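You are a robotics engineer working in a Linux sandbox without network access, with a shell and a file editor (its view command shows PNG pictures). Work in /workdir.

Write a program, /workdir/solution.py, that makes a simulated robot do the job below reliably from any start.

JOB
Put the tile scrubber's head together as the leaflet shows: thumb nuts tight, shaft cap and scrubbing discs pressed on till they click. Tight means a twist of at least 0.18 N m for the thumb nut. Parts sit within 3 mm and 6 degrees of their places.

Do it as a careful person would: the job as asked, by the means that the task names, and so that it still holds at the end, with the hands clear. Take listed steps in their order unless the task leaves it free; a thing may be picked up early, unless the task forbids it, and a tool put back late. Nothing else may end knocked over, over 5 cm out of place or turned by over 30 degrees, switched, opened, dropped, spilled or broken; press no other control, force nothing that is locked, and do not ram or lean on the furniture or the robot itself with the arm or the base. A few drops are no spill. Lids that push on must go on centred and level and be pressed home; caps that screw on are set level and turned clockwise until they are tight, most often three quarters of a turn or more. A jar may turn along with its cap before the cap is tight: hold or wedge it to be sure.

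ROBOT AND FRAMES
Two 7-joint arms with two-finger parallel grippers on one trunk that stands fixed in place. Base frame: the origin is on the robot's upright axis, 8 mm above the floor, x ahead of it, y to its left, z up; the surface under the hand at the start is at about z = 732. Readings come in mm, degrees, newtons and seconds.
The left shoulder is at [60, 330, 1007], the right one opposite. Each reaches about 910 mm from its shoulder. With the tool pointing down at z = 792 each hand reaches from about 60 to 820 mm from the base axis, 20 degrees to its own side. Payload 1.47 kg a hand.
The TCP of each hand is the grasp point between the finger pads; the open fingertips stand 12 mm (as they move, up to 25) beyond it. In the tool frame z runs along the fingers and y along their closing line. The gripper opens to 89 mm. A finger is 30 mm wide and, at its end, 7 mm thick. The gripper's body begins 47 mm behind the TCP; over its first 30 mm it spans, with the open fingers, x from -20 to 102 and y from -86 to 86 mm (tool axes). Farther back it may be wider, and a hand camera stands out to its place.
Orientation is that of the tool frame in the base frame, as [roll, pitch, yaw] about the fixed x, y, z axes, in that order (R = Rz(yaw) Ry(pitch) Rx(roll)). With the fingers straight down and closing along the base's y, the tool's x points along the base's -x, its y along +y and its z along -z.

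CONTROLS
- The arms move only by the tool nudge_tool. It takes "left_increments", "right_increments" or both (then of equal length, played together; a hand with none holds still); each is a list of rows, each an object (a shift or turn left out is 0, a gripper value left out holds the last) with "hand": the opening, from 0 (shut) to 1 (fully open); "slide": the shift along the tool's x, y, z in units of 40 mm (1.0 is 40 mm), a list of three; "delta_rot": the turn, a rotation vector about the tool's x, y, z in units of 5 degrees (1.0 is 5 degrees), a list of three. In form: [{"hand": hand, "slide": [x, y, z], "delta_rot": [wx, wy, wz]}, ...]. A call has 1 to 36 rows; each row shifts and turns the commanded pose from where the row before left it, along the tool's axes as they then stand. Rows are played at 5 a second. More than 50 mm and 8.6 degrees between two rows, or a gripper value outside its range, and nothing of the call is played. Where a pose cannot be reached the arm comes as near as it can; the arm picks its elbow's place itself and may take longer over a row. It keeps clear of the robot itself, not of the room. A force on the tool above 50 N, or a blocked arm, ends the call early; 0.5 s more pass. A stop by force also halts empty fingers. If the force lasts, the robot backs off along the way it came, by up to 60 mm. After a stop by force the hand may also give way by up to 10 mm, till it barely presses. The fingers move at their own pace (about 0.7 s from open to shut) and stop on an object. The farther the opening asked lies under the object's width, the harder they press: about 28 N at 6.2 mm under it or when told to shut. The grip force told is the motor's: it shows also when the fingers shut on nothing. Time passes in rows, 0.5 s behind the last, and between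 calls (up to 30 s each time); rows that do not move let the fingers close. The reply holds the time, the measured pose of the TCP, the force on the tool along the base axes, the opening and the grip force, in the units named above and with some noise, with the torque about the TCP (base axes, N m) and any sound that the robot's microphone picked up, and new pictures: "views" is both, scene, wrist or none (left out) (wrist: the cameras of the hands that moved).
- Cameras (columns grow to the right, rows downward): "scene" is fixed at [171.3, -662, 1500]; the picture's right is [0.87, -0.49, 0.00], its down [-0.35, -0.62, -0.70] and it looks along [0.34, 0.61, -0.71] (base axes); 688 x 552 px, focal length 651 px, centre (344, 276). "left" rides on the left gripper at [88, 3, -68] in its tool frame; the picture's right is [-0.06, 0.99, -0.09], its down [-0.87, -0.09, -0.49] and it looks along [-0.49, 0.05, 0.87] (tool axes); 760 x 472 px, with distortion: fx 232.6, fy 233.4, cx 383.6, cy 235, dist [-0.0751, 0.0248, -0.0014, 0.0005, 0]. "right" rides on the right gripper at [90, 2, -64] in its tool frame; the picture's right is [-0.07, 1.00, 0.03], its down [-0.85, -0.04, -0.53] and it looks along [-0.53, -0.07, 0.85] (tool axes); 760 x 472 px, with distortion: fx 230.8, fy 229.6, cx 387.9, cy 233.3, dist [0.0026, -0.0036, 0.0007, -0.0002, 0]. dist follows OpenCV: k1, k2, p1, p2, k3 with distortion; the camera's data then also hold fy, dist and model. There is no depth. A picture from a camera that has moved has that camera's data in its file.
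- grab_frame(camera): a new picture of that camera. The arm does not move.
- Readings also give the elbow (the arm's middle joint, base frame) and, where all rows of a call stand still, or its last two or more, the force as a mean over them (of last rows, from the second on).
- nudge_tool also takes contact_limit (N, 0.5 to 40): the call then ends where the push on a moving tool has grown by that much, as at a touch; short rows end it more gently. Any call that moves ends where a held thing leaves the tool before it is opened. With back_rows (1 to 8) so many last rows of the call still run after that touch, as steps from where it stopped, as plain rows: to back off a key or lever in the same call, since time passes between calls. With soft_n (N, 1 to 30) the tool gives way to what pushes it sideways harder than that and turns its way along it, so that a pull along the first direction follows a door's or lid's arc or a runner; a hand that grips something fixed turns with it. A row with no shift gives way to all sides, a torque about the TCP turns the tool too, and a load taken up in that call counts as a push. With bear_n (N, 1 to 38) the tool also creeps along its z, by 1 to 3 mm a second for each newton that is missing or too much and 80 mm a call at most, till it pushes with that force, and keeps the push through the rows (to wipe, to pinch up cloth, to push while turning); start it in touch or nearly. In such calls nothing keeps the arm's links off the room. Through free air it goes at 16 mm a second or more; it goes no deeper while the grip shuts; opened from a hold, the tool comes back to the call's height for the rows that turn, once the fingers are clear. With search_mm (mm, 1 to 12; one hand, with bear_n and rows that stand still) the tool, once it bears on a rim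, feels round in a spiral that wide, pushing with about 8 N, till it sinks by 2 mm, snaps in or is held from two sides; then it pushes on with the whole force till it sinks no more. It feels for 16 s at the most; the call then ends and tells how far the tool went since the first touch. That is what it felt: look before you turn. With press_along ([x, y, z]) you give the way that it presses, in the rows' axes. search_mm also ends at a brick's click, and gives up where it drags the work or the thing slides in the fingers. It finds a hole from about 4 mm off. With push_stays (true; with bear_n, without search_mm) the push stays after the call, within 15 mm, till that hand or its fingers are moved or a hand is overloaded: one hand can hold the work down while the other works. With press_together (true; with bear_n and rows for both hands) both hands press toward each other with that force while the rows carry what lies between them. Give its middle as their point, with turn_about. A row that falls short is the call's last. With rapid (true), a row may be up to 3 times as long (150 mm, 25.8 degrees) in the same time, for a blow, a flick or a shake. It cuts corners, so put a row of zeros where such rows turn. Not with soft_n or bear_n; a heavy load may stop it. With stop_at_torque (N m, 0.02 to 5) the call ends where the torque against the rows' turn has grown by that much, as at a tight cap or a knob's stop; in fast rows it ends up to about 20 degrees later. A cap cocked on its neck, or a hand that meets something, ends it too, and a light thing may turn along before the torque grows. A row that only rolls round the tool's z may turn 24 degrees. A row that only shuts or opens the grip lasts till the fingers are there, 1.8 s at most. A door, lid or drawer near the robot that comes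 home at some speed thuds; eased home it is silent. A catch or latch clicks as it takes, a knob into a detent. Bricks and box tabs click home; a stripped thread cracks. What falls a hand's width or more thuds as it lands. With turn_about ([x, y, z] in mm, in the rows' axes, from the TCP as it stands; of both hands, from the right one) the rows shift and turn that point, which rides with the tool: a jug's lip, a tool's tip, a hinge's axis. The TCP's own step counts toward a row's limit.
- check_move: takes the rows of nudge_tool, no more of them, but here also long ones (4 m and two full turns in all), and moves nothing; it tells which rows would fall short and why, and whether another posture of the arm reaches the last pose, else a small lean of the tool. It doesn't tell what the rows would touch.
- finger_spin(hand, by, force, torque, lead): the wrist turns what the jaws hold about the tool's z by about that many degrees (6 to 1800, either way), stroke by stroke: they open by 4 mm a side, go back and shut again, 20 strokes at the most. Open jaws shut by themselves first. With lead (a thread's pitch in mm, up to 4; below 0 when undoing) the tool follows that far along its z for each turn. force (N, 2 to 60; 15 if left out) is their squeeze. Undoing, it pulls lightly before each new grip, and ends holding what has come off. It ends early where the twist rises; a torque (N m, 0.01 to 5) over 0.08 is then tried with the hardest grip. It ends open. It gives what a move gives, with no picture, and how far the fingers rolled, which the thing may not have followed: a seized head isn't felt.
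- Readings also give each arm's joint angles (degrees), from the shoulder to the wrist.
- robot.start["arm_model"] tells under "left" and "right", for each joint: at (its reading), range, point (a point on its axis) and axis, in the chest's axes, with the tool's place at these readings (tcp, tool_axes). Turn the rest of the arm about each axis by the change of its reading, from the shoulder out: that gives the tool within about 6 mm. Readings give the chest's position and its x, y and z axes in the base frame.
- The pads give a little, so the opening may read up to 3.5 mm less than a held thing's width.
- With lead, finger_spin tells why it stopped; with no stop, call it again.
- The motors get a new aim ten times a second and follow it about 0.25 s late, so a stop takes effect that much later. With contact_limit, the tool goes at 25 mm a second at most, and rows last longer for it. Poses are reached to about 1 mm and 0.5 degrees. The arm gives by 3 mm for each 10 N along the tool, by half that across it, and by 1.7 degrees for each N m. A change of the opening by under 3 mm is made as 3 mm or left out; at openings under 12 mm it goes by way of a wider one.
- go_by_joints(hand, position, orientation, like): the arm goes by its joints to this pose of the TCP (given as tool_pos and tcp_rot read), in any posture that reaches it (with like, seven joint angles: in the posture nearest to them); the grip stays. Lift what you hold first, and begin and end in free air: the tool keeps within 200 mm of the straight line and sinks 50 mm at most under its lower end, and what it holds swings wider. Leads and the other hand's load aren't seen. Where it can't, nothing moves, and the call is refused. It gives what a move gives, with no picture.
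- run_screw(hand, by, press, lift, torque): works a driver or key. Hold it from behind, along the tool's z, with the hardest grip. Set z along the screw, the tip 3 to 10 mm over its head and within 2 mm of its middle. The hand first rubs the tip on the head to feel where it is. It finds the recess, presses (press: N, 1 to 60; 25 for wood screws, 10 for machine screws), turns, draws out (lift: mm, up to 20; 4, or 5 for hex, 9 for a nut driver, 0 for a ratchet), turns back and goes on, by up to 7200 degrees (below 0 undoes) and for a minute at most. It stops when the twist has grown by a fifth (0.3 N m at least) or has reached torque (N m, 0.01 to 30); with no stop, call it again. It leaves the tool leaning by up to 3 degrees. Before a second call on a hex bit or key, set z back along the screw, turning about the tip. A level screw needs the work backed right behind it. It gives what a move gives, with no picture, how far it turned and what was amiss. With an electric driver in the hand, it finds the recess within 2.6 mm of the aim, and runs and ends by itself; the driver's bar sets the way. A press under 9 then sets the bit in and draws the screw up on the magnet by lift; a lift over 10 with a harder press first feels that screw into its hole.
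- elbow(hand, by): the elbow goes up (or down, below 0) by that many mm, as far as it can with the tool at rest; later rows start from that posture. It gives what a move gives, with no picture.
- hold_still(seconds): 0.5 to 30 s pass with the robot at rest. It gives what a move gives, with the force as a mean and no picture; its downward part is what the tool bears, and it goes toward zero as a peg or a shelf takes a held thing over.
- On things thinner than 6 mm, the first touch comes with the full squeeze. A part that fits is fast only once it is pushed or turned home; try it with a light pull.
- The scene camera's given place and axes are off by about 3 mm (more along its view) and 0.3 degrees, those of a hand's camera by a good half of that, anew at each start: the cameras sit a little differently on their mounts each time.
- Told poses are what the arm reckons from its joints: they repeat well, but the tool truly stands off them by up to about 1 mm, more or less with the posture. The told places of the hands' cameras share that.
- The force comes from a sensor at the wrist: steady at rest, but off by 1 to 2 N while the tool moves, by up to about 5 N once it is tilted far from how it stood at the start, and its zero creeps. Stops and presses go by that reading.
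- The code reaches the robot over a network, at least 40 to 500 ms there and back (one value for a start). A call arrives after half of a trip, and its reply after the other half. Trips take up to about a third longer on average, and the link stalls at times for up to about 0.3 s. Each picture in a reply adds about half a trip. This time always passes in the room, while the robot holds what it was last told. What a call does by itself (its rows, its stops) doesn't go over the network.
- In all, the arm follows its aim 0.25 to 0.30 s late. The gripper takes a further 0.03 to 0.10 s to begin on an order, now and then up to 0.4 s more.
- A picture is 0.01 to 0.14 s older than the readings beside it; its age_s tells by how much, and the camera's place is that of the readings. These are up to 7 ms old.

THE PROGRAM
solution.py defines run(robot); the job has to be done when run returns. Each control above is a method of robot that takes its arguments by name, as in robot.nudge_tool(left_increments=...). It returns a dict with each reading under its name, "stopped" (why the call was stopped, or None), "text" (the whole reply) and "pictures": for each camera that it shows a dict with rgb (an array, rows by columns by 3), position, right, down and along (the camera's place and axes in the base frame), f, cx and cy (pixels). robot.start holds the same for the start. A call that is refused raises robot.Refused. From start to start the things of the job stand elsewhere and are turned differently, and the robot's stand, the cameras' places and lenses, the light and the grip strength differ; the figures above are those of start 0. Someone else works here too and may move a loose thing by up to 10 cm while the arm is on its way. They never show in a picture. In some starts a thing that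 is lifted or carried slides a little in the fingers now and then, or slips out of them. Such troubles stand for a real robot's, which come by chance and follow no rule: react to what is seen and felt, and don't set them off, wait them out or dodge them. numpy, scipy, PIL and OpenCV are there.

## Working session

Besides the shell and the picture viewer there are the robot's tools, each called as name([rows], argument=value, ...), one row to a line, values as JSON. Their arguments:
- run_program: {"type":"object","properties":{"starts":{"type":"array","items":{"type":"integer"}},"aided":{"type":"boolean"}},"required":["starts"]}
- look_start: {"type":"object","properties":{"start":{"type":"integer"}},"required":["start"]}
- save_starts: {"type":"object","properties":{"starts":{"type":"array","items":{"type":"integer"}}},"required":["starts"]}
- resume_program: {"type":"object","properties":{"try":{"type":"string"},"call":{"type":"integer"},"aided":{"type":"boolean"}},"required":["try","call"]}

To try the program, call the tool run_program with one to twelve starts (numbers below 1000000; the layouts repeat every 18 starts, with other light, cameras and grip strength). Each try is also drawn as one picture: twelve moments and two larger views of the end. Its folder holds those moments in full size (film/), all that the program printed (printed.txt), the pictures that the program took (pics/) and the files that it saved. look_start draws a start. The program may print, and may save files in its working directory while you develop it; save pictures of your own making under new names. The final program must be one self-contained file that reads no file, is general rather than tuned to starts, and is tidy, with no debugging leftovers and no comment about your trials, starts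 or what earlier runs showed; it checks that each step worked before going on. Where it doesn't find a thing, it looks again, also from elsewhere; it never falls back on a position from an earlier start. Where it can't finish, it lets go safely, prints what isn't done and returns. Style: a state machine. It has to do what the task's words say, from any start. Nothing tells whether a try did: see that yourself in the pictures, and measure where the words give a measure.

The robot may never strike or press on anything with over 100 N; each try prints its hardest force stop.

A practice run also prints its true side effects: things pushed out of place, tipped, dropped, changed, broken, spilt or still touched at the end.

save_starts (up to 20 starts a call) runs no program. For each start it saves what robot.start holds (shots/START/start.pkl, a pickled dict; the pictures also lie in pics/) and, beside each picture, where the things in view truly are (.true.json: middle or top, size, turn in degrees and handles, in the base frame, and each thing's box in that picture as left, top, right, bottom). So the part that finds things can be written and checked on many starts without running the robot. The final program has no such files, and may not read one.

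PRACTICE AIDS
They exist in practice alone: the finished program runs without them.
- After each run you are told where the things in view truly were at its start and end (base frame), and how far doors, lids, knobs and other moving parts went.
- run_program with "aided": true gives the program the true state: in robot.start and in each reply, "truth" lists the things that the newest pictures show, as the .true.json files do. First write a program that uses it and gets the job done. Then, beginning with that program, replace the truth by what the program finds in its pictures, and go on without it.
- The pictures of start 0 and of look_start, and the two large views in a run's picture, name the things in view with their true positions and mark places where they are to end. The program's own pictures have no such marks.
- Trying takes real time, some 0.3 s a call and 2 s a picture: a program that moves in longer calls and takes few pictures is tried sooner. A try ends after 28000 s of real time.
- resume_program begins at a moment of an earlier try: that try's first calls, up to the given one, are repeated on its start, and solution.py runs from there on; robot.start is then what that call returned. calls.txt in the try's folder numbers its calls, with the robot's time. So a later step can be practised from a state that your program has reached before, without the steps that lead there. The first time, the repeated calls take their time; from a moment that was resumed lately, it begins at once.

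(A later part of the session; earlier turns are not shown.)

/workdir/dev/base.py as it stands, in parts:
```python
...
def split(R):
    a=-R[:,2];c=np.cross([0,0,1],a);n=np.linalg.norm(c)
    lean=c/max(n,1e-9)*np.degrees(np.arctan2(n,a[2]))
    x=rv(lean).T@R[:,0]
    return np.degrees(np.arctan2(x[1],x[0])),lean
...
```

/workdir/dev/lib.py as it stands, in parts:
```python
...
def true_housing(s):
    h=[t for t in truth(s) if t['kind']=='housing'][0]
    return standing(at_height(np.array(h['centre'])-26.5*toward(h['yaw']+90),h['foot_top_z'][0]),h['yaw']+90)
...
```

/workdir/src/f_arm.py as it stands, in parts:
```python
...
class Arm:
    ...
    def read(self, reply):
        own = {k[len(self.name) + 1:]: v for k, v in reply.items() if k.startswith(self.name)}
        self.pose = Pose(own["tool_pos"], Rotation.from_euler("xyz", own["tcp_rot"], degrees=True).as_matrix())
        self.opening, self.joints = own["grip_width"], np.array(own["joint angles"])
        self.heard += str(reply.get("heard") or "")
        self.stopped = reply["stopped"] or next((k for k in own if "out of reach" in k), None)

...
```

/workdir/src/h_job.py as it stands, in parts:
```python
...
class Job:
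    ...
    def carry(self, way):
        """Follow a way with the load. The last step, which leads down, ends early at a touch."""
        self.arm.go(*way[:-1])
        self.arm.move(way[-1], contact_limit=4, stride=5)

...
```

View /workdir/runs/027_start143/film.png

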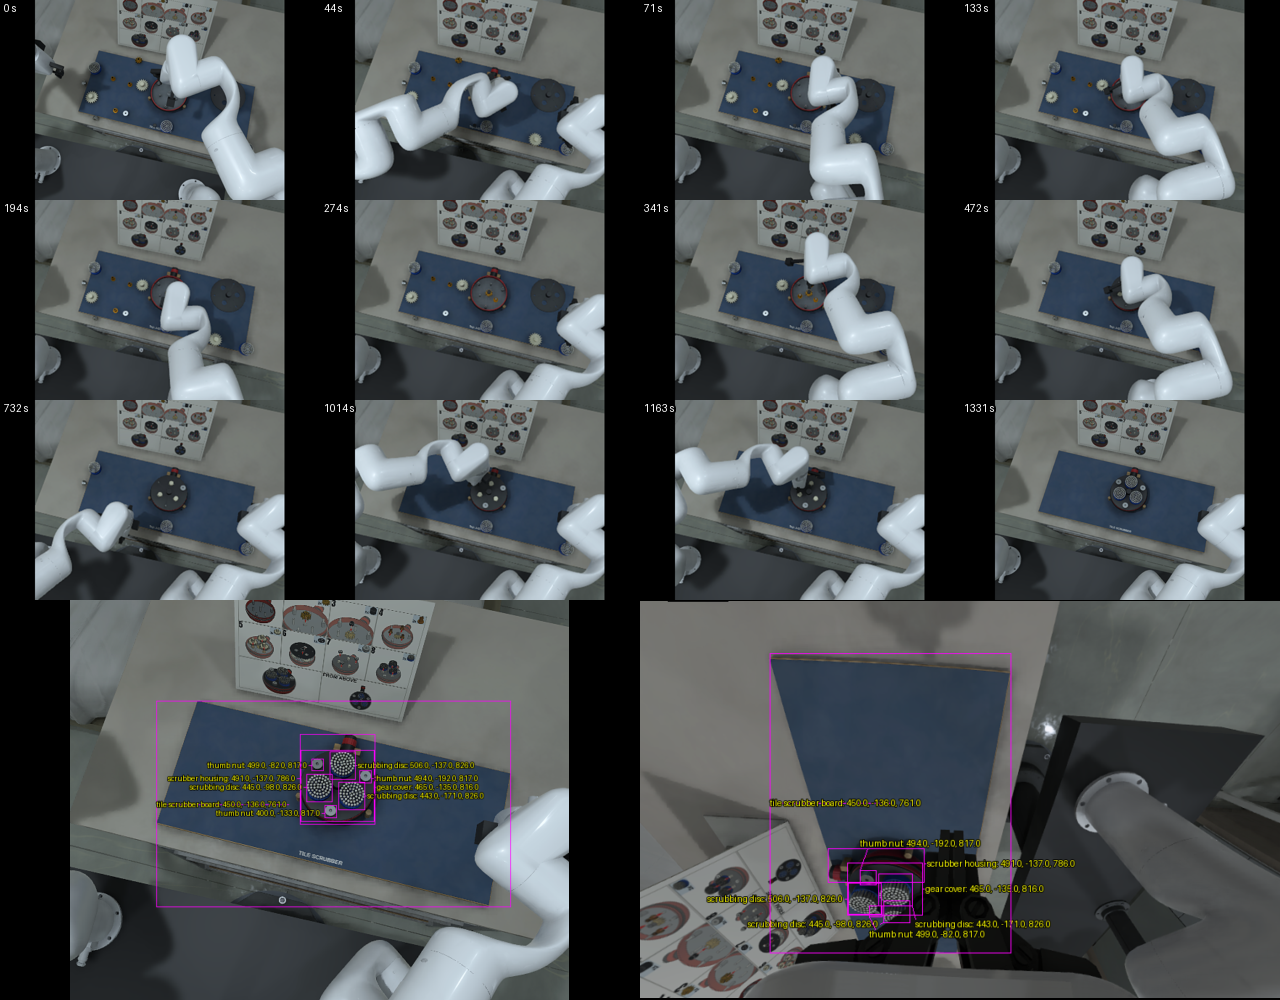

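run_program(starts=[1148,2149,3150,4151,5152,6153,7154,8155,9156,10157,11158,12159])

```text
start 1148: the program ran to its end; ended at 1572 s after 579 calls; force stops 0; side effects: none; picture: runs/028_start1148/film.png
truly, at the start (base frame, mm): brass pinion middle [303.0, 62.0, 771.0], turned -178.0 degrees; gear cover middle [450.0, -168.0, 772.0], turned 161.0 degrees; bronze bush middle [475.0, 287.0, 771.0], turned -73.0 degrees; nylon gear middle [265.0, -260.0, 777.0], turned -156.0 degrees; bronze bush middle [353.0, 475.0, 757.0], turned -26.0 degrees; nylon gear middle [473.0, 430.0, 777.0], turned -57.0 degrees; bronze bush middle [424.0, 184.0, 771.0], turned -95.0 degrees; nylon gear middle [601.0, 321.0, 773.0], turned 13.0 degrees; shaft cap middle [358.0, -108.0, 766.0], turned -18.0 degrees; thumb nut middle [278.0, 431.0, 768.0], turned 157.0 degrees; scrubbing disc middle [290.0, -8.0, 776.0], turned -67.0 degrees; thumb nut middle [370.0, 242.0, 768.0], turned 114.0 degrees; scrubbing disc middle [265.0, -125.0, 776.0], turned 98.0 degrees; thumb nut middle [386.0, 437.0, 768.0], turned -27.0 degrees; scrubbing disc middle [301.0, 262.0, 776.0], turned -145.0 degrees; scrubber housing middle [460.0, 58.0, 796.0], turned -91.0 degrees
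truly, at the end (base frame, mm): gear cover middle [433.0, 58.0, 826.0], turned 149.0 degrees; nylon gear middle [412.0, 96.0, 814.0], turned 68.0 degrees; thumb nut middle [464.0, 3.0, 826.0], turned -160.0 degrees; scrubbing disc middle [475.0, 57.0, 836.0], turned -66.0 degrees; thumb nut middle [369.0, 60.0, 826.0], turned 154.0 degrees; scrubbing disc middle [411.0, 22.0, 836.0], turned 128.0 degrees; thumb nut middle [466.0, 114.0, 826.0], turned 25.0 degrees; scrubbing disc middle [412.0, 96.0, 836.0], turned -118.0 degrees; scrubber housing middle [459.0, 58.0, 796.0], turned -91.0 degrees
align: the left arm was stopped: stopped in row 11 (left hand): the held thing left the tool; the commanded pose is now the measured one
align: the left arm was stopped: stopped in row 7 (left hand): the held thing left the tool; the commanded pose is now the measured one

start 2149: the program ran to its end; ended at 1189 s after 448 calls; force stops 0; side effects: none; picture: runs/028_start2149/film.png
truly, at the start (base frame, mm): brass pinion middle [544.0, 385.0, 757.0], turned -116.0 degrees; gear cover middle [634.0, -226.0, 758.0], turned -125.0 degrees; bronze bush middle [422.0, 86.0, 757.0], turned 130.0 degrees; nylon gear middle [549.0, 265.0, 763.0], turned 31.0 degrees; bronze bush middle [728.0, 225.0, 757.0], turned -147.0 degrees; nylon gear middle [646.0, 181.0, 763.0], turned -17.0 degrees; bronze bush middle [415.0, 271.0, 757.0], turned -141.0 degrees; nylon gear middle [656.0, 398.0, 763.0], turned 91.0 degrees; shaft cap middle [504.0, 178.0, 752.0], turned 81.0 degrees; thumb nut middle [491.0, 380.0, 754.0], turned 130.0 degrees; scrubbing disc middle [451.0, -88.0, 762.0], turned -5.0 degrees; thumb nut middle [701.0, 313.0, 754.0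], turned 59.0 degrees; scrubbing disc middle [464.0, -203.0, 762.0], turned 48.0 degrees; thumb nut middle [445.0, 357.0, 754.0], turned 107.0 degrees; scrubbing disc middle [475.0, -307.0, 762.0], turned -172.0 degrees; scrubber housing middle [624.0, 20.0, 782.0], turned -87.0 degrees
truly, at the end (base frame, mm): gear cover middle [599.0, 19.0, 812.0], turned -87.0 degrees; nylon gear middle [640.0, 22.0, 800.0], turned -37.0 degrees; thumb nut middle [627.0, 76.0, 812.0], turned -165.0 degrees; scrubbing disc middle [640.0, 22.0, 822.0], turned 86.0 degrees; thumb nut middle [633.0, -35.0, 812.0], turned 52.0 degrees; scrubbing disc middle [575.0, 55.0, 822.0], turned -12.0 degrees; thumb nut middle [534.0, 16.0, 812.0], turned 161.0 degrees; scrubbing disc middle [579.0, -19.0, 822.0], turned 108.0 degrees
pick: the bush has moved
approach: something has been moved

start 3150: the program ran to its end; ended at 1254 s after 525 calls; force stops 0; side effects: none; picture: runs/028_start3150/film.png
truly, at the start (base frame, mm): brass pinion middle [395.0, 279.0, 755.0], turned 0.0 degrees; gear cover middle [579.0, -208.0, 756.0], turned 81.0 degrees; bronze bush middle [438.0, 323.0, 755.0], turned 176.0 degrees; nylon gear middle [457.0, -240.0, 761.0], turned 87.0 degrees; bronze bush middle [640.0, 296.0, 755.0], turned 140.0 degrees; nylon gear middle [623.0, 213.0, 761.0], turned -133.0 degrees; bronze bush middle [478.0, 348.0, 755.0], turned 34.0 degrees; nylon gear middle [385.0, -131.0, 761.0], turned -179.0 degrees; shaft cap middle [401.0, -198.0, 750.0], turned -70.0 degrees; thumb nut middle [406.0, 200.0, 752.0], turned 73.0 degrees; scrubbing disc middle [562.0, 326.0, 760.0], turned -84.0 degrees; thumb nut middle [522.0, 232.0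, 752.0], turned -156.0 degrees; scrubbing disc middle [392.0, -33.0, 760.0], turned -101.0 degrees; thumb nut middle [586.0, 145.0, 752.0], turned 126.0 degrees; scrubbing disc middle [459.0, -390.0, 760.0], turned -154.0 degrees; scrubber housing middle [563.0, -4.0, 780.0], turned -85.0 degrees
truly, at the end (base frame, mm): gear cover middle [535.0, -7.0, 810.0], turned 155.0 degrees; nylon gear middle [517.0, -45.0, 798.0], turned 107.0 degrees; nylon gear middle [510.0, 27.0, 798.0], turned -159.0 degrees; nylon gear middle [577.0, -2.0, 798.0], turned 176.0 degrees; thumb nut middle [471.0, -13.0, 810.0], turned 118.0 degrees; scrubbing disc middle [510.0, 27.0, 820.0], turned -164.0 degrees; thumb nut middle [561.0, 51.0, 810.0], turned -107.0 degrees; scrubbing disc middle [517.0, -45.0, 820.0], turned 121.0 degrees; thumb nut middle [572.0, -59.0, 810.0], turned 157.0 degrees; scrubbing disc middle [577.0, -2.0, 820.0], turned -26.0 degrees
pick: the scrubbing disc has moved
approach: something has been moved

start 4151: the program ran to its end; ended at 1235 s after 536 calls; force stops 0; side effects: none; picture: runs/028_start4151/film.png
truly, at the start (base frame, mm): brass pinion middle [449.0, 58.0, 765.0], turned 163.0 degrees; gear cover middle [637.0, -292.0, 765.0], turned 26.0 degrees; bronze bush middle [562.0, 309.0, 765.0], turned -158.0 degrees; nylon gear middle [637.0, 80.0, 771.0], turned 164.0 degrees; bronze bush middle [472.0, 206.0, 765.0], turned -91.0 degrees; nylon gear middle [561.0, -404.0, 771.0], turned -111.0 degrees; bronze bush middle [765.0, 240.0, 765.0], turned 165.0 degrees; nylon gear middle [492.0, -132.0, 771.0], turned 48.0 degrees; shaft cap middle [532.0, -186.0, 760.0], turned -158.0 degrees; thumb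 nut middle [589.0, 123.0, 762.0], turned -31.0 degrees; scrubbing disc middle [461.0, -221.0, 769.0], turned -59.0 degrees; thumb nut middle [720.0, 68.0, 762.0], turned -68.0 degrees; scrubbing disc middle [680.0, 253.0, 769.0], turned -75.0 degrees; thumb nut middle [533.0, 239.0, 762.0], turned -103.0 degrees; scrubbing disc middle [754.0, 177.0, 769.0], turned -5.0 degrees; scrubber housing middle [647.0, -60.0, 789.0], turned -92.0 degrees
truly, at the end (base frame, mm): gear cover middle [620.0, -58.0, 819.0], turned 29.0 degrees; nylon gear middle [662.0, -60.0, 808.0], turned 48.0 degrees; thumb nut middle [556.0, -57.0, 820.0], turned 12.0 degrees; scrubbing disc middle [599.0, -94.0, 829.0], turned -139.0 degrees; thumb nut middle [651.0, -115.0, 820.0], turned -9.0 degrees; scrubbing disc middle [600.0, -21.0, 829.0], turned -115.0 degrees; thumb nut middle [654.0, -4.0, 820.0], turned -49.0 degrees; scrubbing disc middle [662.0, -60.0, 829.0], turned 155.0 degrees
pick: the bush has moved
approach: something has been moved

start 5152: the program ran to its end; ended at 1153 s after 440 calls; force stops 0; side effects: none; picture: runs/028_start5152/film.png
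truly, at the start (base frame, mm): brass pinion middle [389.0, 235.0, 764.0], turned -158.0 degrees; gear cover middle [613.0, -287.0, 765.0], turned 1.0 degrees; bronze bush middle [517.0, 358.0, 764.0], turned 66.0 degrees; nylon gear middle [480.0, -141.0, 770.0], turned 96.0 degrees; bronze bush middle [462.0, 243.0, 764.0], turned 95.0 degrees; nylon gear middle [541.0, 157.0, 770.0], turned -49.0 degrees; bronze bush middle [616.0, 289.0, 764.0], turned 20.0 degrees; nylon gear middle [595.0, 372.0, 770.0], turned 160.0 degrees; shaft cap middle [622.0, 165.0, 759.0], turned 59.0 degrees; thumb nut middle [620.0, 201.0, 761.0], turned 144.0 degrees; scrubbing disc middle [425.0, -13.0, 769.0], turned -12.0 degrees; thumb nut middle [371.0, 296.0, 761.0], turned 65.0 degrees; scrubbing disc middle [409.0, -226.0, 769.0], turned -37.0 degrees; thumb nut middle [453.0, 286.0, 761.0], turned -32.0 degrees; scrubbing disc middle [452.0, -334.0, 769.0], turned 35.0 degrees; scrubber housing middle [591.0, -14.0, 789.0], turned -86.0 degrees
truly, at the end (base frame, mm): gear cover middle [564.0, -15.0, 819.0], turned 33.0 degrees; nylon gear middle [541.0, 20.0, 807.0], turned -77.0 degrees; thumb nut middle [501.0, -19.0, 819.0], turned -171.0 degrees; scrubbing disc middle [541.0, 20.0, 829.0], turned -82.0 degrees; thumb nut middle [600.0, -69.0, 819.0], turned 108.0 degrees; scrubbing disc middle [606.0, -13.0, 829.0], turned -176.0 degrees; thumb nut middle [593.0, 42.0, 819.0], turned 20.0 degrees; scrubbing disc middle [546.0, -52.0, 829.0], turned 136.0 degrees

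start 6153: the program ran to its end; ended at 1328 s after 520 calls; force stops 0; side effects: none; picture: runs/028_start6153/film.png
truly, at the start (base frame, mm): brass pinion middle [315.0, -24.0, 771.0], turned 65.0 degrees; gear cover middle [514.0, -320.0, 772.0], turned -11.0 degrees; bronze bush middle [385.0, 288.0, 771.0], turned 87.0 degrees; nylon gear middle [454.0, 135.0, 777.0], turned 20.0 degrees; bronze bush middle [306.0, 257.0, 771.0], turned 77.0 degrees; nylon gear middle [349.0, -137.0, 777.0], turned -172.0 degrees; bronze bush middle [581.0, 298.0, 771.0], turned -93.0 degrees; nylon gear middle [483.0, 330.0, 777.0], turned -56.0 degrees; shaft cap middle [574.0, 99.0, 766.0], turned -105.0 degrees; thumb nut middle [286.0, 38.0, 760.0], turned -130.0 degrees; scrubbing disc middle [333.0, -307.0, 776.0], turned 8.0 degrees; thumb nut middle [472.0, 189.0, 768.0], turned -128.0 degrees; scrubbing disc middle [562.0, 183.0, 776.0], turned 82.0 degrees; thumb nut middle [314.0, 115.0, 768.0], turned -58.0 degrees; scrubbing disc middle [299.0, -392.0, 776.0], turned -32.0 degrees; scrubber housing middle [495.0, -37.0, 796.0], turned -92.0 degrees
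truly, at the end (base frame, mm): gear cover middle [468.0, -37.0, 826.0], turned 28.0 degrees; nylon gear middle [445.0, -72.0, 814.0], turned -169.0 degrees; nylon gear middle [448.0, 1.0, 814.0], turned -95.0 degrees; thumb nut middle [498.0, -93.0, 826.0], turned -109.0 degrees; scrubbing disc middle [511.0, -38.0, 836.0], turned 28.0 degrees; thumb nut middle [502.0, 18.0, 826.0], turned -87.0 degrees; scrubbing disc middle [448.0, 1.0, 836.0], turned -138.0 degrees; thumb nut middle [404.0, -34.0, 826.0], turned -26.0 degrees; scrubbing disc middle [445.0, -72.0, 836.0], turned 28.0 degrees
truly, parts that move: teal card box right side turns from 90 (shut) to 0 (open) degrees: 0 at the start, 0 to 0 on the way, 0 at the end; teal card box right lid wing turns from 90 (shut) to 0 (open) degrees: 0 at the start, 0 to 0 on the way, 0 at the end
pick: the cover has moved
approach: something has been moved

start 7154: the program ran to its end; ended at 930 s after 391 calls; force stops 0; side effects: scrubber keep on the floor; picture: runs/028_start7154/film.png
truly, at the start (base frame, mm): brass pinion middle [462.0, 203.0, 760.0], turned 157.0 degrees; gear cover middle [649.0, -257.0, 761.0], turned 83.0 degrees; bronze bush middle [719.0, 168.0, 760.0], turned 99.0 degrees; nylon gear middle [464.0, -315.0, 766.0], turned 173.0 degrees; bronze bush middle [543.0, 259.0, 760.0], turned -100.0 degrees; nylon gear middle [567.0, -98.0, 766.0], turned 64.0 degrees; bronze bush middle [512.0, 134.0, 760.0], turned 158.0 degrees; nylon gear middle [681.0, -101.0, 766.0], turned 130.0 degrees; shaft cap middle [416.0, -132.0, 745.0], turned -31.0 degrees; thumb nut middle [764.0, 273.0, 750.0], turned 75.0 degrees; scrubbing disc middle [622.0, 271.0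, 765.0], turned 35.0 degrees; thumb nut middle [577.0, 138.0, 757.0], turned 74.0 degrees; scrubbing disc middle [558.0, 413.0, 765.0], turned -30.0 degrees; thumb nut middle [437.0, 394.0, 757.0], turned 36.0 degrees; scrubbing disc middle [494.0, 11.0, 765.0], turned -95.0 degrees; scrubber housing middle [648.0, 38.0, 785.0], turned -87.0 degrees
truly, at the end (base frame, mm): brass pinion middle [622.0, 36.0, 797.0], turned 148.0 degrees; gear cover middle [649.0, -257.0, 761.0], turned 83.0 degrees; bronze bush middle [719.0, 168.0, 760.0], turned 99.0 degrees; nylon gear middle [464.0, -315.0, 766.0], turned 173.0 degrees; bronze bush middle [543.0, 259.0, 760.0], turned -100.0 degrees; nylon gear middle [567.0, -98.0, 766.0], turned 64.0 degrees; bronze bush middle [512.0, 134.0, 760.0], turned 158.0 degrees; nylon gear middle [681.0, -101.0, 766.0], turned 130.0 degrees; shaft cap middle [273.0, -156.0, 3.0], turned -140.0 degrees; thumb nut middle [764.0, 273.0, 750.0], turned 75.0 degrees; scrubbing disc middle [622.0, 271.0, 765.0], turned 35.0 degrees; thumb nut middle [577.0, 138.0, 757.0], turned 74.0 degrees; scrubbing disc middle [558.0, 413.0, 765.0], turned -30.0 degrees; thumb nut middle [437.0, 394.0, 757.0], turned 36.0 degrees; scrubbing disc middle [494.0, 11.0, 765.0], turned -95.0 degrees
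set_down: the right arm was stopped: stopped in row 17 (right hand): the held thing left the tool; the commanded pose is now the measured one
inspect: the shaft cap is not where it was seen
inspect: the shaft cap is not where it was seen
inspect: the shaft cap is not where it was seen
inspect: the shaft cap is not where it was seen
survey: no shaft cap is in sight
survey: no shaft cap is in sight
inspect: the shaft cap is not where it was seen
Not fitted: shaft cap, bush, bush, bush, gear, gear, gear, cover, thumb nut, thumb nut, thumb nut, scrubbing disc, scrubbing disc, scrubbing disc

start 8155: the program ran to its end; ended at 1188 s after 501 calls; force stops 0; side effects: none; picture: runs/028_start8155/film.png
truly, at the start (base frame, mm): brass pinion middle [343.0, 329.0, 768.0], turned -149.0 degrees; gear cover middle [585.0, -322.0, 769.0], turned -56.0 degrees; bronze bush middle [564.0, -133.0, 768.0], turned 29.0 degrees; nylon gear middle [463.0, 250.0, 774.0], turned -151.0 degrees; bronze bush middle [368.0, 164.0, 768.0], turned -134.0 degrees; nylon gear middle [310.0, 73.0, 771.0], turned 165.0 degrees; bronze bush middle [482.0, 184.0, 768.0], turned -49.0 degrees; nylon gear middle [403.0, -270.0, 774.0], turned 85.0 degrees; shaft cap middle [551.0, 270.0, 763.0], turned 169.0 degrees; thumb nut middle [568.0, 299.0, 765.0], turned 115.0 degrees; scrubbing disc middle [476.0, 332.0, 773.0], turned 64.0 degrees; thumb nut middle [495.0, 128.0, 765.0], turned 120.0 degrees; scrubbing disc middle [355.0, -80.0, 773.0], turned 31.0 degrees; thumb nut middle [365.0, 211.0, 765.0], turned 0.0 degrees; scrubbing disc middle [362.0, -169.0, 773.0], turned -34.0 degrees; scrubber housing middle [531.0, -30.0, 793.0], turned -86.0 degrees
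truly, at the end (base frame, mm): gear cover middle [503.0, -32.0, 823.0], turned 34.0 degrees; nylon gear middle [479.0, 3.0, 811.0], turned 162.0 degrees; nylon gear middle [484.0, -70.0, 811.0], turned 109.0 degrees; thumb nut middle [439.0, -36.0, 823.0], turned 127.0 degrees; scrubbing disc middle [479.0, 3.0, 833.0], turned 4.0 degrees; thumb nut middle [539.0, -85.0, 823.0], turned 133.0 degrees; scrubbing disc middle [484.0, -70.0, 833.0], turned 11.0 degrees; thumb nut middle [531.0, 26.0, 823.0], turned 54.0 degrees; scrubbing disc middle [545.0, -29.0, 833.0], turned -83.0 degrees
pick: the pinion has moved
approach: something has been moved

start 9156: the program ran to its end; ended at 1207 s after 462 calls; force stops 0; side effects: none; picture: runs/028_start9156/film.png
truly, at the start (base frame, mm): brass pinion middle [604.0, 138.0, 766.0], turned 41.0 degrees; gear cover middle [512.0, -318.0, 766.0], turned 145.0 degrees; bronze bush middle [373.0, 47.0, 766.0], turned -105.0 degrees; nylon gear middle [509.0, 81.0, 772.0], turned 42.0 degrees; bronze bush middle [346.0, 97.0, 766.0], turned -163.0 degrees; nylon gear middle [613.0, 229.0, 772.0], turned 80.0 degrees; bronze bush middle [455.0, 242.0, 766.0], turned 25.0 degrees; nylon gear middle [340.0, -286.0, 772.0], turned -36.0 degrees; shaft cap middle [354.0, -166.0, 761.0], turned -20.0 degrees; thumb nut middle [333.0, 267.0, 754.0], turned -156.0 degrees; scrubbing disc middle [363.0, -434.0, 770.0], turned -82.0 degrees; thumb nut middle [328.0, -24.0, 763.0], turned -2.0 degrees; scrubbing disc middle [329.0, -100.0, 770.0], turned -51.0 degrees; thumb nut middle [509.0, 266.0, 763.0], turned 35.0 degrees; scrubbing disc middle [517.0, 150.0, 770.0], turned 115.0 degrees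; scrubber housing middle [519.0, -92.0, 790.0], turned -94.0 degrees
truly, at the end (base frame, mm): gear cover middle [493.0, -87.0, 820.0], turned 146.0 degrees; nylon gear middle [474.0, -49.0, 809.0], turned 38.0 degrees; thumb nut middle [429.0, -83.0, 821.0], turned -42.0 degrees; scrubbing disc middle [469.0, -123.0, 830.0], turned -12.0 degrees; thumb nut middle [520.0, -146.0, 821.0], turned 99.0 degrees; scrubbing disc middle [535.0, -92.0, 830.0], turned -51.0 degrees; thumb nut middle [529.0, -35.0, 821.0], turned 81.0 degrees; scrubbing disc middle [474.0, -49.0, 830.0], turned 64.0 degrees; scrubber housing middle [519.0, -90.0, 790.0], turned -95.0 degrees; tile scrubber board middle [478.0, -89.0, 765.0], turned -94.0 degrees

start 10157: the program ran to its end; ended at 1380 s after 548 calls; force stops 0; side effects: none; picture: runs/028_start10157/film.png
truly, at the start (base frame, mm): brass pinion middle [398.0, 50.0, 772.0], turned -62.0 degrees; gear cover middle [603.0, -247.0, 773.0], turned -167.0 degrees; bronze bush middle [421.0, -99.0, 772.0], turned -99.0 degrees; nylon gear middle [490.0, -342.0, 778.0], turned -89.0 degrees; bronze bush middle [647.0, 181.0, 772.0], turned -28.0 degrees; nylon gear middle [426.0, 390.0, 778.0], turned 89.0 degrees; bronze bush middle [681.0, 339.0, 765.0], turned -145.0 degrees; nylon gear middle [388.0, -17.0, 778.0], turned -178.0 degrees; shaft cap middle [575.0, 224.0, 767.0], turned 37.0 degrees; thumb nut middle [471.0, 233.0, 769.0], turned 109.0 degrees; scrubbing disc middle [642.0, 288.0, 777.0], turned 156.0 degrees; thumb nut middle [344.0, 221.0, 762.0], turned 51.0 degrees; scrubbing disc middle [608.0, -74.0, 777.0], turned -26.0 degrees; thumb nut middle [615.0, 342.0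, 769.0], turned 1.0 degrees; scrubbing disc middle [515.0, 404.0, 777.0], turned 36.0 degrees; scrubber housing middle [568.0, 41.0, 797.0], turned -86.0 degrees
truly, at the end (base frame, mm): gear cover middle [541.0, 41.0, 827.0], turned -87.0 degrees; nylon gear middle [583.0, 43.0, 815.0], turned -155.0 degrees; thumb nut middle [477.0, 37.0, 827.0], turned 161.0 degrees; scrubbing disc middle [583.0, 43.0, 837.0], turned -123.0 degrees; thumb nut middle [576.0, -13.0, 827.0], turned -23.0 degrees; scrubbing disc middle [521.0, 3.0, 837.0], turned 124.0 degrees; thumb nut middle [570.0, 97.0, 827.0], turned 23.0 degrees; scrubbing disc middle [517.0, 76.0, 837.0], turned 17.0 degrees
pick: the bush has moved
inspect: the bush is not where it was seen

start 11158: the program ran to its end; ended at 1419 s after 584 calls; force stops 0; side effects: none; picture: runs/028_start11158/film.png
truly, at the start (base frame, mm): brass pinion middle [467.0, 129.0, 759.0], turned -43.0 degrees; gear cover middle [590.0, -395.0, 760.0], turned 44.0 degrees; bronze bush middle [413.0, 61.0, 752.0], turned 84.0 degrees; nylon gear middle [458.0, -394.0, 765.0], turned 168.0 degrees; bronze bush middle [471.0, 28.0, 759.0], turned -179.0 degrees; nylon gear middle [701.0, 1.0, 765.0], turned 147.0 degrees; bronze bush middle [504.0, 7.0, 759.0], turned 45.0 degrees; nylon gear middle [599.0, 171.0, 765.0], turned 126.0 degrees; shaft cap middle [408.0, -27.0, 742.0], turned -150.0 degrees; thumb nut middle [433.0, -227.0, 756.0], turned -138.0 degrees; scrubbing disc middle [456.0, -280.0, 764.0], turned 62.0 degrees; thumb nut middle [718.0, 124.0, 756.0], turned -108.0 degrees; scrubbing disc middle [593.0, -37.0, 764.0], turned -156.0 degrees; thumb nut middle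 [502.0, 203.0, 756.0], turned -83.0 degrees; scrubbing disc middle [348.0, -542.0, 760.0], turned -92.0 degrees; scrubber housing middle [603.0, -187.0, 784.0], turned -96.0 degrees
truly, at the end (base frame, mm): gear cover middle [577.0, -185.0, 814.0], turned 25.0 degrees; nylon gear middle [552.0, -218.0, 802.0], turned -165.0 degrees; nylon gear middle [617.0, -189.0, 802.0], turned -179.0 degrees; nylon gear middle [559.0, -146.0, 802.0], turned 87.0 degrees; thumb nut middle [603.0, -243.0, 814.0], turned -132.0 degrees; scrubbing disc middle [559.0, -146.0, 824.0], turned 122.0 degrees; thumb nut middle [512.0, -178.0, 814.0], turned -115.0 degrees; scrubbing disc middle [617.0, -189.0, 824.0], turned -176.0 degrees; thumb nut middle [613.0, -132.0, 814.0], turned 23.0 degrees; scrubbing disc middle [552.0, -218.0, 824.0], turned -35.0 degrees; scrubber housing middle [602.0, -187.0, 784.0], turned -95.0 degrees; tile scrubber board middle [561.0, -182.0, 759.0], turned -96.0 degrees
pick: the gear has moved
approach: something has been moved

start 12159: the program ran to its end; ended at 1663 s after 589 calls; force stops 0; side effects: none; picture: runs/028_start12159/film.png
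truly, at the start (base frame, mm): brass pinion middle [599.0, 80.0, 767.0], turned 30.0 degrees; gear cover middle [518.0, -300.0, 767.0], turned 71.0 degrees; bronze bush middle [420.0, 268.0, 767.0], turned 134.0 degrees; nylon gear middle [299.0, -42.0, 770.0], turned -32.0 degrees; bronze bush middle [306.0, 160.0, 767.0], turned 30.0 degrees; nylon gear middle [603.0, 209.0, 773.0], turned 65.0 degrees; bronze bush middle [485.0, 162.0, 767.0], turned -110.0 degrees; nylon gear middle [347.0, -258.0, 773.0], turned -96.0 degrees; shaft cap middle [296.0, 26.0, 750.0], turned -102.0 degrees; thumb nut middle [344.0, 306.0, 764.0], turned -152.0 degrees; scrubbing disc middle [299.0, -137.0, 767.0], turned -133.0 degrees; thumb nut middle [403.0, 98.0, 764.0], turned -35.0 degrees; scrubbing disc middle [430.0, 320.0, 771.0], turned -138.0 degrees; thumb nut middle [302.0, 217.0, 764.0], turned -61.0 degrees; scrubbing disc middle [348.0, -395.0, 771.0], turned -30.0 degrees; scrubber housing middle [510.0, -49.0, 791.0], turned -87.0 degrees
truly, at the end (base frame, mm): gear cover middle [483.0, -49.0, 821.0], turned 33.0 degrees; nylon gear middle [526.0, -48.0, 810.0], turned 49.0 degrees; thumb nut middle [513.0, 7.0, 822.0], turned -100.0 degrees; scrubbing disc middle [526.0, -48.0, 831.0], turned -126.0 degrees; thumb nut middle [518.0, -104.0, 822.0], turned 7.0 degrees; scrubbing disc middle [461.0, -14.0, 831.0], turned 112.0 degrees; thumb nut middle [419.0, -53.0, 822.0], turned 53.0 degrees; scrubbing disc middle [464.0, -87.0, 831.0], turned -10.0 degrees
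```

```bash
cd /workdir && dev/sum 028 && sed -n '88,150p' runs/028_start7154/log.txt | grep -v " check \| pic " | sed 's/|J.*//; s/nudge_ //; s/contact_limit/cl/' | cut -c1-180
```

```text
028_start10157: P@26(1.8,0.3) N0.4 N0.4 N0.5 P@26(1.8,-0.0) P@26(2.0,0.6) P@26(1.6,0.3) seated 8 min 0.47 dz 1.8 searches 5 setdowns 2
028_start11158: P@20(1.4,-0.2) N0.1 N-0.0 N-0.1 P@20(1.3,-0.1) P@26(1.3,-0.0) P@32(1.5,-0.1) seated 8 min 0.56 dz -0.9 searches 2 setdowns 4
028_start1148: P@12(2.0,0.8) N0.7 N0.8 N0.6 P@26(1.8,0.5) P@26(2.4,0.8) P@26(2.1,0.7) seated 8 min 0.52 dz 0.9 searches 3 setdowns 3
028_start12159: P@20(3.8,2.3) N2.1 N2.0 N2.3 P@20(1.8,0.2) P@20(3.5,2.1) P@26(3.8,2.4) seated 8 min 0.43 dz 2.0 searches 7 setdowns 4
028_start2149: P@32(1.3,-0.5) N-0.1 N-0.1 N-0.3 P@26(1.4,0.1) P@20(1.4,0.2) P@26(1.1,-0.3) seated 8 min 0.49 dz -0.8 searches 0 setdowns 0
028_start3150: P@26(1.1,-0.3) N-0.2 N-0.3 N-0.5 P@38(1.1,-0.3) P@26(0.8,-0.3) P@26(1.1,0.1) seated 8 min 0.41 dz -0.6 searches 3 setdowns 2
028_start4151: P@20(2.1,0.5) N-0.0 N-0.0 N0.7 P@26(1.8,0.8) P@26(1.6,-0.0) P@32(1.8,0.3) seated 8 min 0.49 dz -0.9 searches 0 setdowns 3
028_start5152: P@20(1.4,-1.1) N-0.1 N-0.1 N-0.3 P@26(1.6,0.2) P@20(1.7,-0.0) P@26(1.3,-0.3) seated 8 min 0.37 dz -1.1 searches 0 setdowns 0
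028_start6153: P@20(2.5,0.2) N1.0 N1.2 N-0.4 P@26(0.9,-0.7) P@26(2.1,0.7) P@20(0.8,-0.5) seated 8 min 0.46 dz -0.9 searches 2 setdowns 2
028_start7154: seated 1 min 0.82 dz -0.8 searches 0 setdowns 1
028_start8155: P@20(2.6,0.2) N1.1 N1.0 N1.1 P@26(1.7,-0.1) P@32(2.3,1.0) P@32(1.5,0.1) seated 8 min 0.53 dz -1.2 searches 3 setdowns 1
028_start9156: P@20(2.2,0.4) N0.4 N0.3 N0.3 P@20(1.8,0.5) P@32(1.8,0.4) P@32(2.0,0.3) seated 8 min 0.48 dz -0.5 searches 2 setdowns 1
62 t131.3 l n=3 P[621.0,36.5,857.4] R[-179.8,-0.4,3.7] F[0.2,0.0,0.1] Tz-0.01 w23.9  
63 t132.6 l n=1 P[621.2,36.6,857.3] R[-179.9,0.1,3.7] F[0.2,0.1,0.1] Tz-0.01 w69.5  
# housing 0.67 [ 0.01 -0.01  0.  ] -0.03
# SEATED pinion 0.82 -0.81 0
# STATE record
# STATE choose
# PART shaft cap [-213.86 -157.35   -4.29] 90.76 to [0. 0. 0.]
# STATE inspect
65 t134.4 l n=2 P[620.8,36.5,929.0] R[179.9,-0.3,3.7] F[0.2,0.2,0.2] Tz0.0 w69.5  
66 t136.9 go_by_ l  P[349.9,430.2,1010.0] R[-180.0,0.1,90.1] F[0.5,-0.1,0.4] Tz0.0 w69.5  
67 t140.1 r n=11 P[409.2,-21.9,873.6] R[179.7,-0.1,-87.1] F[0.2,0.3,0.3] Tz-0.01 w60.0  
69 t141.7 r n=3 P[483.1,-78.7,874.5] R[179.7,0.0,-87.1] F[0.2,0.3,0.3] Tz-0.01 w60.0  
71 t143.3 r n=2 P[414.8,-132.3,874.2] R[-180.0,0.0,-87.2] F[0.0,0.3,0.3] Tz-0.01 w60.0  
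73 t144.7 r n=2 P[342.0,-85.9,873.2] R[-179.9,-0.1,-87.3] F[0.1,0.0,0.3] Tz-0.01 w60.0  
# way up shaft cap 91.32 61.33 56.19
# inspected [-213.78 -157.45   -3.96] 91.32 0.6
# STATE approach
# grasp costs [7.47 7.55 7.62]
75 t148.8 r n=2 P[342.1,-85.4,929.2] R[-179.9,0.1,-87.2] F[0.4,0.0,0.1] Tz-0.02 w60.0  
76 t151.3 go_by_ r  P[350.8,-428.8,1010.2] R[-179.9,-0.1,-90.1] F[0.1,0.0,0.2] Tz-0.01 w60.0  
# grasp right (np.float64(58.696971349602265), array([-18.21,  11.07,   0.  ])) 70 16.0 28.0 [ 4.47  0.   23.03]
78 t157.4 r n=22 P[418.9,-123.7,890.2] R[-179.8,21.4,58.9] F[0.4,0.1,0.7] Tz-0.03 w27.9  
# STATE pick
80 t162.6 r n=11 cl=10 P[419.2,-123.2,785.2] R[-179.8,21.5,59.0] F[0.3,0.3,0.3] Tz-0.01 w27.9  
# close 0.57 [ 0.52 -0.01  0.  ]
82 t164.4 r n=4 cl=5 P[416.6,-129.0,768.6] R[179.8,21.1,58.3] F[0.6,0.2,0.8] Tz-0.03 w27.9  
83 t165.5 r n=1 P[416.5,-129.0,768.7] R[179.8,21.1,58.3] F[0.7,0.3,0.8] Tz-0.03 w15.6  
# held [-0.31  0.03 25.12]
84 t166.9 r n=2 cl=10 P[416.6,-128.8,784.2] R[179.8,21.1,58.3] F[0.6,0.4,0.9] Tz-0.03 w15.6  
# STATE set_down
# set down costs [11.97 12.   12.03]
86 t171.7 r n=24 P[460.9,-163.4,797.4] R[146.7,-29.9,-1.4] F[-0.2,0.1,0.6] Tz-0.01 w0.0 {'stopped': 'stopped in row 17 (right hand): the held thing left the tool; the commanded pos
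# TROUBLE the right arm was stopped: stopped in row 17 (right hand): the held thing left the tool; the commanded pose is now the measured one
# STATE recover
87 t172.8 r n=1 P[461.0,-163.3,797.5] R[146.6,-30.0,-1.3] F[0.0,0.0,0.7] Tz-0.02 w12.0 {'heard': 'thud,thud'} 
88 t174.9 r n=3 P[460.8,-162.6,888.2] R[146.6,-30.0,-1.3] F[0.2,0.2,0.6] Tz-0.04 w12.0  
# STATE retrieve
89 t179.0 r n=17 P[455.1,-52.5,873.7] R[179.8,0.1,-87.3] F[0.3,0.3,-0.1] Tz-0.01 w60.0  
91 t181.4 r n=3 P[528.5,-109.0,874.3] R[179.9,0.1,-87.3] F[0.4,0.3,0.4] Tz-0.01 w60.0  
93 t183.6 r n=2 P[461.5,-161.8,874.7] R[179.9,0.1,-87.3] F[0.2,0.1,0.0] Tz-0.02 w60.0  
95 t185.0 r n=2 P[388.8,-116.6,873.7] R[-179.9,-0.1,-87.2] F[0.5,-0.1,-0.1] Tz-0.02 w60.0  
# hunted 29 (0.46, 88, array([-170., -318.,   25.])) (0.32, 45, array([-14., -75.,  38.])) (0.29, 7, array([-37., -81.,  38.])) (0.27, 26, array([ -67., -132.,   24.]))
# way up shaft cap 87.6 -0.0 -0.0
# FOUND 14 + 1 missing [] odd [('thumb nut', 60, 0.53), ('shaft cap', 88, 0.46)]
# STATE choose
# PART shaft cap [-169.56 -318.41   24.68] 87.6 to [0. 0. 0.]
# STATE inspect
97 t207.1 r n=1 P[389.0,-116.4,889.8] R[-179.8,0.0,-87.1] F[0.5,0.0,-0.2] Tz-0.01 w60.0  
98 t208.9 r n=5 P[462.3,-180.4,823.9] R[-179.9,0.0,-87.1] F[0.5,0.0,0.1] Tz-0.01 w60.0  
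```

```bash
cd /workdir && grep -h "^# calib" runs/028_start12159/log.txt; grep -E "^# (two views|inhand|height|SEATED|PART|searched)" runs/028_start12159/log.txt | cut -c1-130 | head -40; python3 - <<'P'
import glob,re,json,numpy as np
exec(open('/workdir/dev/lib.py').read())
R=[]
for d in sorted(glob.glob('runs/02[02578]_start*')):
    s=int(d.split('start')[1]);T=true_housing(s)
    for l in open(d+'/log.txt'):
        m=re.match(r'# calib (\w+) \[(.*?)\] (\S+) (\S+) \[(.*?)\]',l)
        if m: R.append((s,m[1],np.array(m[2].split(),float)-T.p,float(m[4]),np.array(m[5].split(),float)))
E=np.array([r[2] for r in R]);print(len(R),E.mean(0),E.std(0),np.array([r[4] for r in R]).std(0),np.array([r[4] for r in R]).mean(0))
for r in sorted(R,key=lambda r:-abs(r[2][2]-E[:,2].mean()))[:8]: print(*r)
P
```

```text
# calib right [483.35 -50.39 755.3 ] 2.75 0.69 [ 0.74 -1.38  2.37 -0.01  0.12 -0.04]
# calib left [482.9  -51.12 754.83] 2.67 0.73 [-1.19 -0.31  2.25 -0.06  0.11 -0.05]
# PART pinion [121.45 125.28  11.  ] 0.0 to [0. 0. 0.]
# two views [0.03 0.14 0.  ] free [0.45 0.81 1.09]
# inhand pinion 0.87 [-0.96 -0.15 -0.  ] 0.63 free 0.9 [ 0.57 -0.26 -1.52] [0.39 0.01 0.  ]
# height 65.01 [0.44 0.53]
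# searched 36.29 [2.24 1.13]
# height 36.59 [2.34 1.23]
# SEATED pinion 0.79 1.87 0
# PART shaft cap [-183.73   86.65   -5.52] 0.0 to [0. 0. 0.]
# PART shaft cap [-70.87 232.69   6.  ] 0.0 to [0. 0. 0.]
# two views [0.1  0.03 0.  ] free [1.04 0.05 1.15]
# inhand shaft cap 0.91 [-0.53 -0.21 -0.  ] 0.0 free 0.92 [-0.25 -0.28 -0.45] [ 0.47 -0.9  -0.  ]
# height 66.7 [ 0.06 -0.49]
# searched 60.9 [ 1.26 -0.59]
# height 61.0 [ 1.26 -0.39]
# PART bush [-168.96  217.91   11.48] 0.0 to [-21.   -36.37   0.  ]
# two views [ 0.08 -0.12  0.  ] free [ 0.22 -0.81  1.02]
# inhand bush 0.69 [-0.72 -0.4   0.  ] 0.0 free 0.75 [ 1.01 -0.77 -1.66] [1.31 0.32 0.  ]
# height 57.5 [-0.07 -0.8 ]
# searched 33.7 [ 3.23 -2.8 ]
# height 33.8 [ 3.23 -2.8 ]
# SEATED bush 0.59 1.06 0
# PART bush [-51.01 319.72  11.48] 0.0 to [-21.    36.37   0.  ]
# two views [0.1  0.22 0.  ] free [0.54 1.77 1.96]
# inhand bush 0.88 [-0.63 -0.16 -0.  ] 0.0 free 0.92 [ 0.6  -0.02 -1.06] [-0.07  0.45 -0.  ]
# height 58.5 [0.06 0.43]
# searched 33.3 [1.36 0.13]
# height 33.4 [1.36 0.03]
# SEATED bush 0.69 1.96 0
# PART bush [  8.71 211.9   11.48] 0.0 to [42. -0.  0.]
# two views [0.2  0.03 0.  ] free [ 1.42 -0.02  1.68]
# inhand bush 0.9 [-1.1  -0.18 -0.  ] 0.0 free 0.92 [-0.05 -0.34 -0.78] [0.28 0.53 0.  ]
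# height 58.7 [-0.17 -0.23]
# searched 33.7 [0.93 0.07]
# height 33.9 [ 1.03 -0.03]
# SEATED bush 0.45 0.4 0
# PART gear [-182.33   12.03   15.37] 23.43 to [-21.   -36.37   0.  ]
# PART gear [-136.97 -205.65   16.98] 0.0 to [-21.   -36.37   0.  ]
# two views [0.1  0.06 0.  ] free [ 0.02  0.26 -0.34]
# inhand gear 0.72 [-0.26 -0.09 -0.  ] -0.18 free 0.75 [-0.23  0.02 -0.34] [-0.15 -0.52  0.  ]
# height 36.61 [-0.29 -0.19]
122 [-0.28  0.06 -0.16] [0.62 0.55 1.44] [1.13 1.01 2.14 0.09 0.1  0.11] [ 0.64 -0.6   0.29 -0.06  0.06 -0.03]
120 left [ -4.06  -0.99 -14.88] 0.21 [-0.32 -1.67 -0.6  -0.   -0.02  0.01]
106 left [-0.59 -0.78  2.56] 0.7 [-0.53  0.99  2.31 -0.04 -0.06  0.02]
135 right [-0.07 -1.37 -1.64] 0.62 [-1.   -0.1   5.09 -0.07 -0.02 -0.1 ]
137 left [-1.59 -0.31 -1.3 ] 0.67 [ 1.67  0.15 -2.78  0.02  0.13 -0.08]
12159 left [-0.64 -0.73 -1.17] 0.73 [-1.19 -0.31  2.25 -0.06  0.11 -0.05]
11158 right [-0.48  0.33  0.83] 0.73 [-0.63  0.39 -1.19 -0.14 -0.05  0.12]
118 left [-0.58 -0.33 -1.13] 0.6 [ 0.87 -2.3  -1.63 -0.21  0.06  0.11]
131 right [-1.08  1.19  0.76] 0.73 [ 0.09 -0.31 -1.64 -0.21 -0.05 -0.1 ]
```

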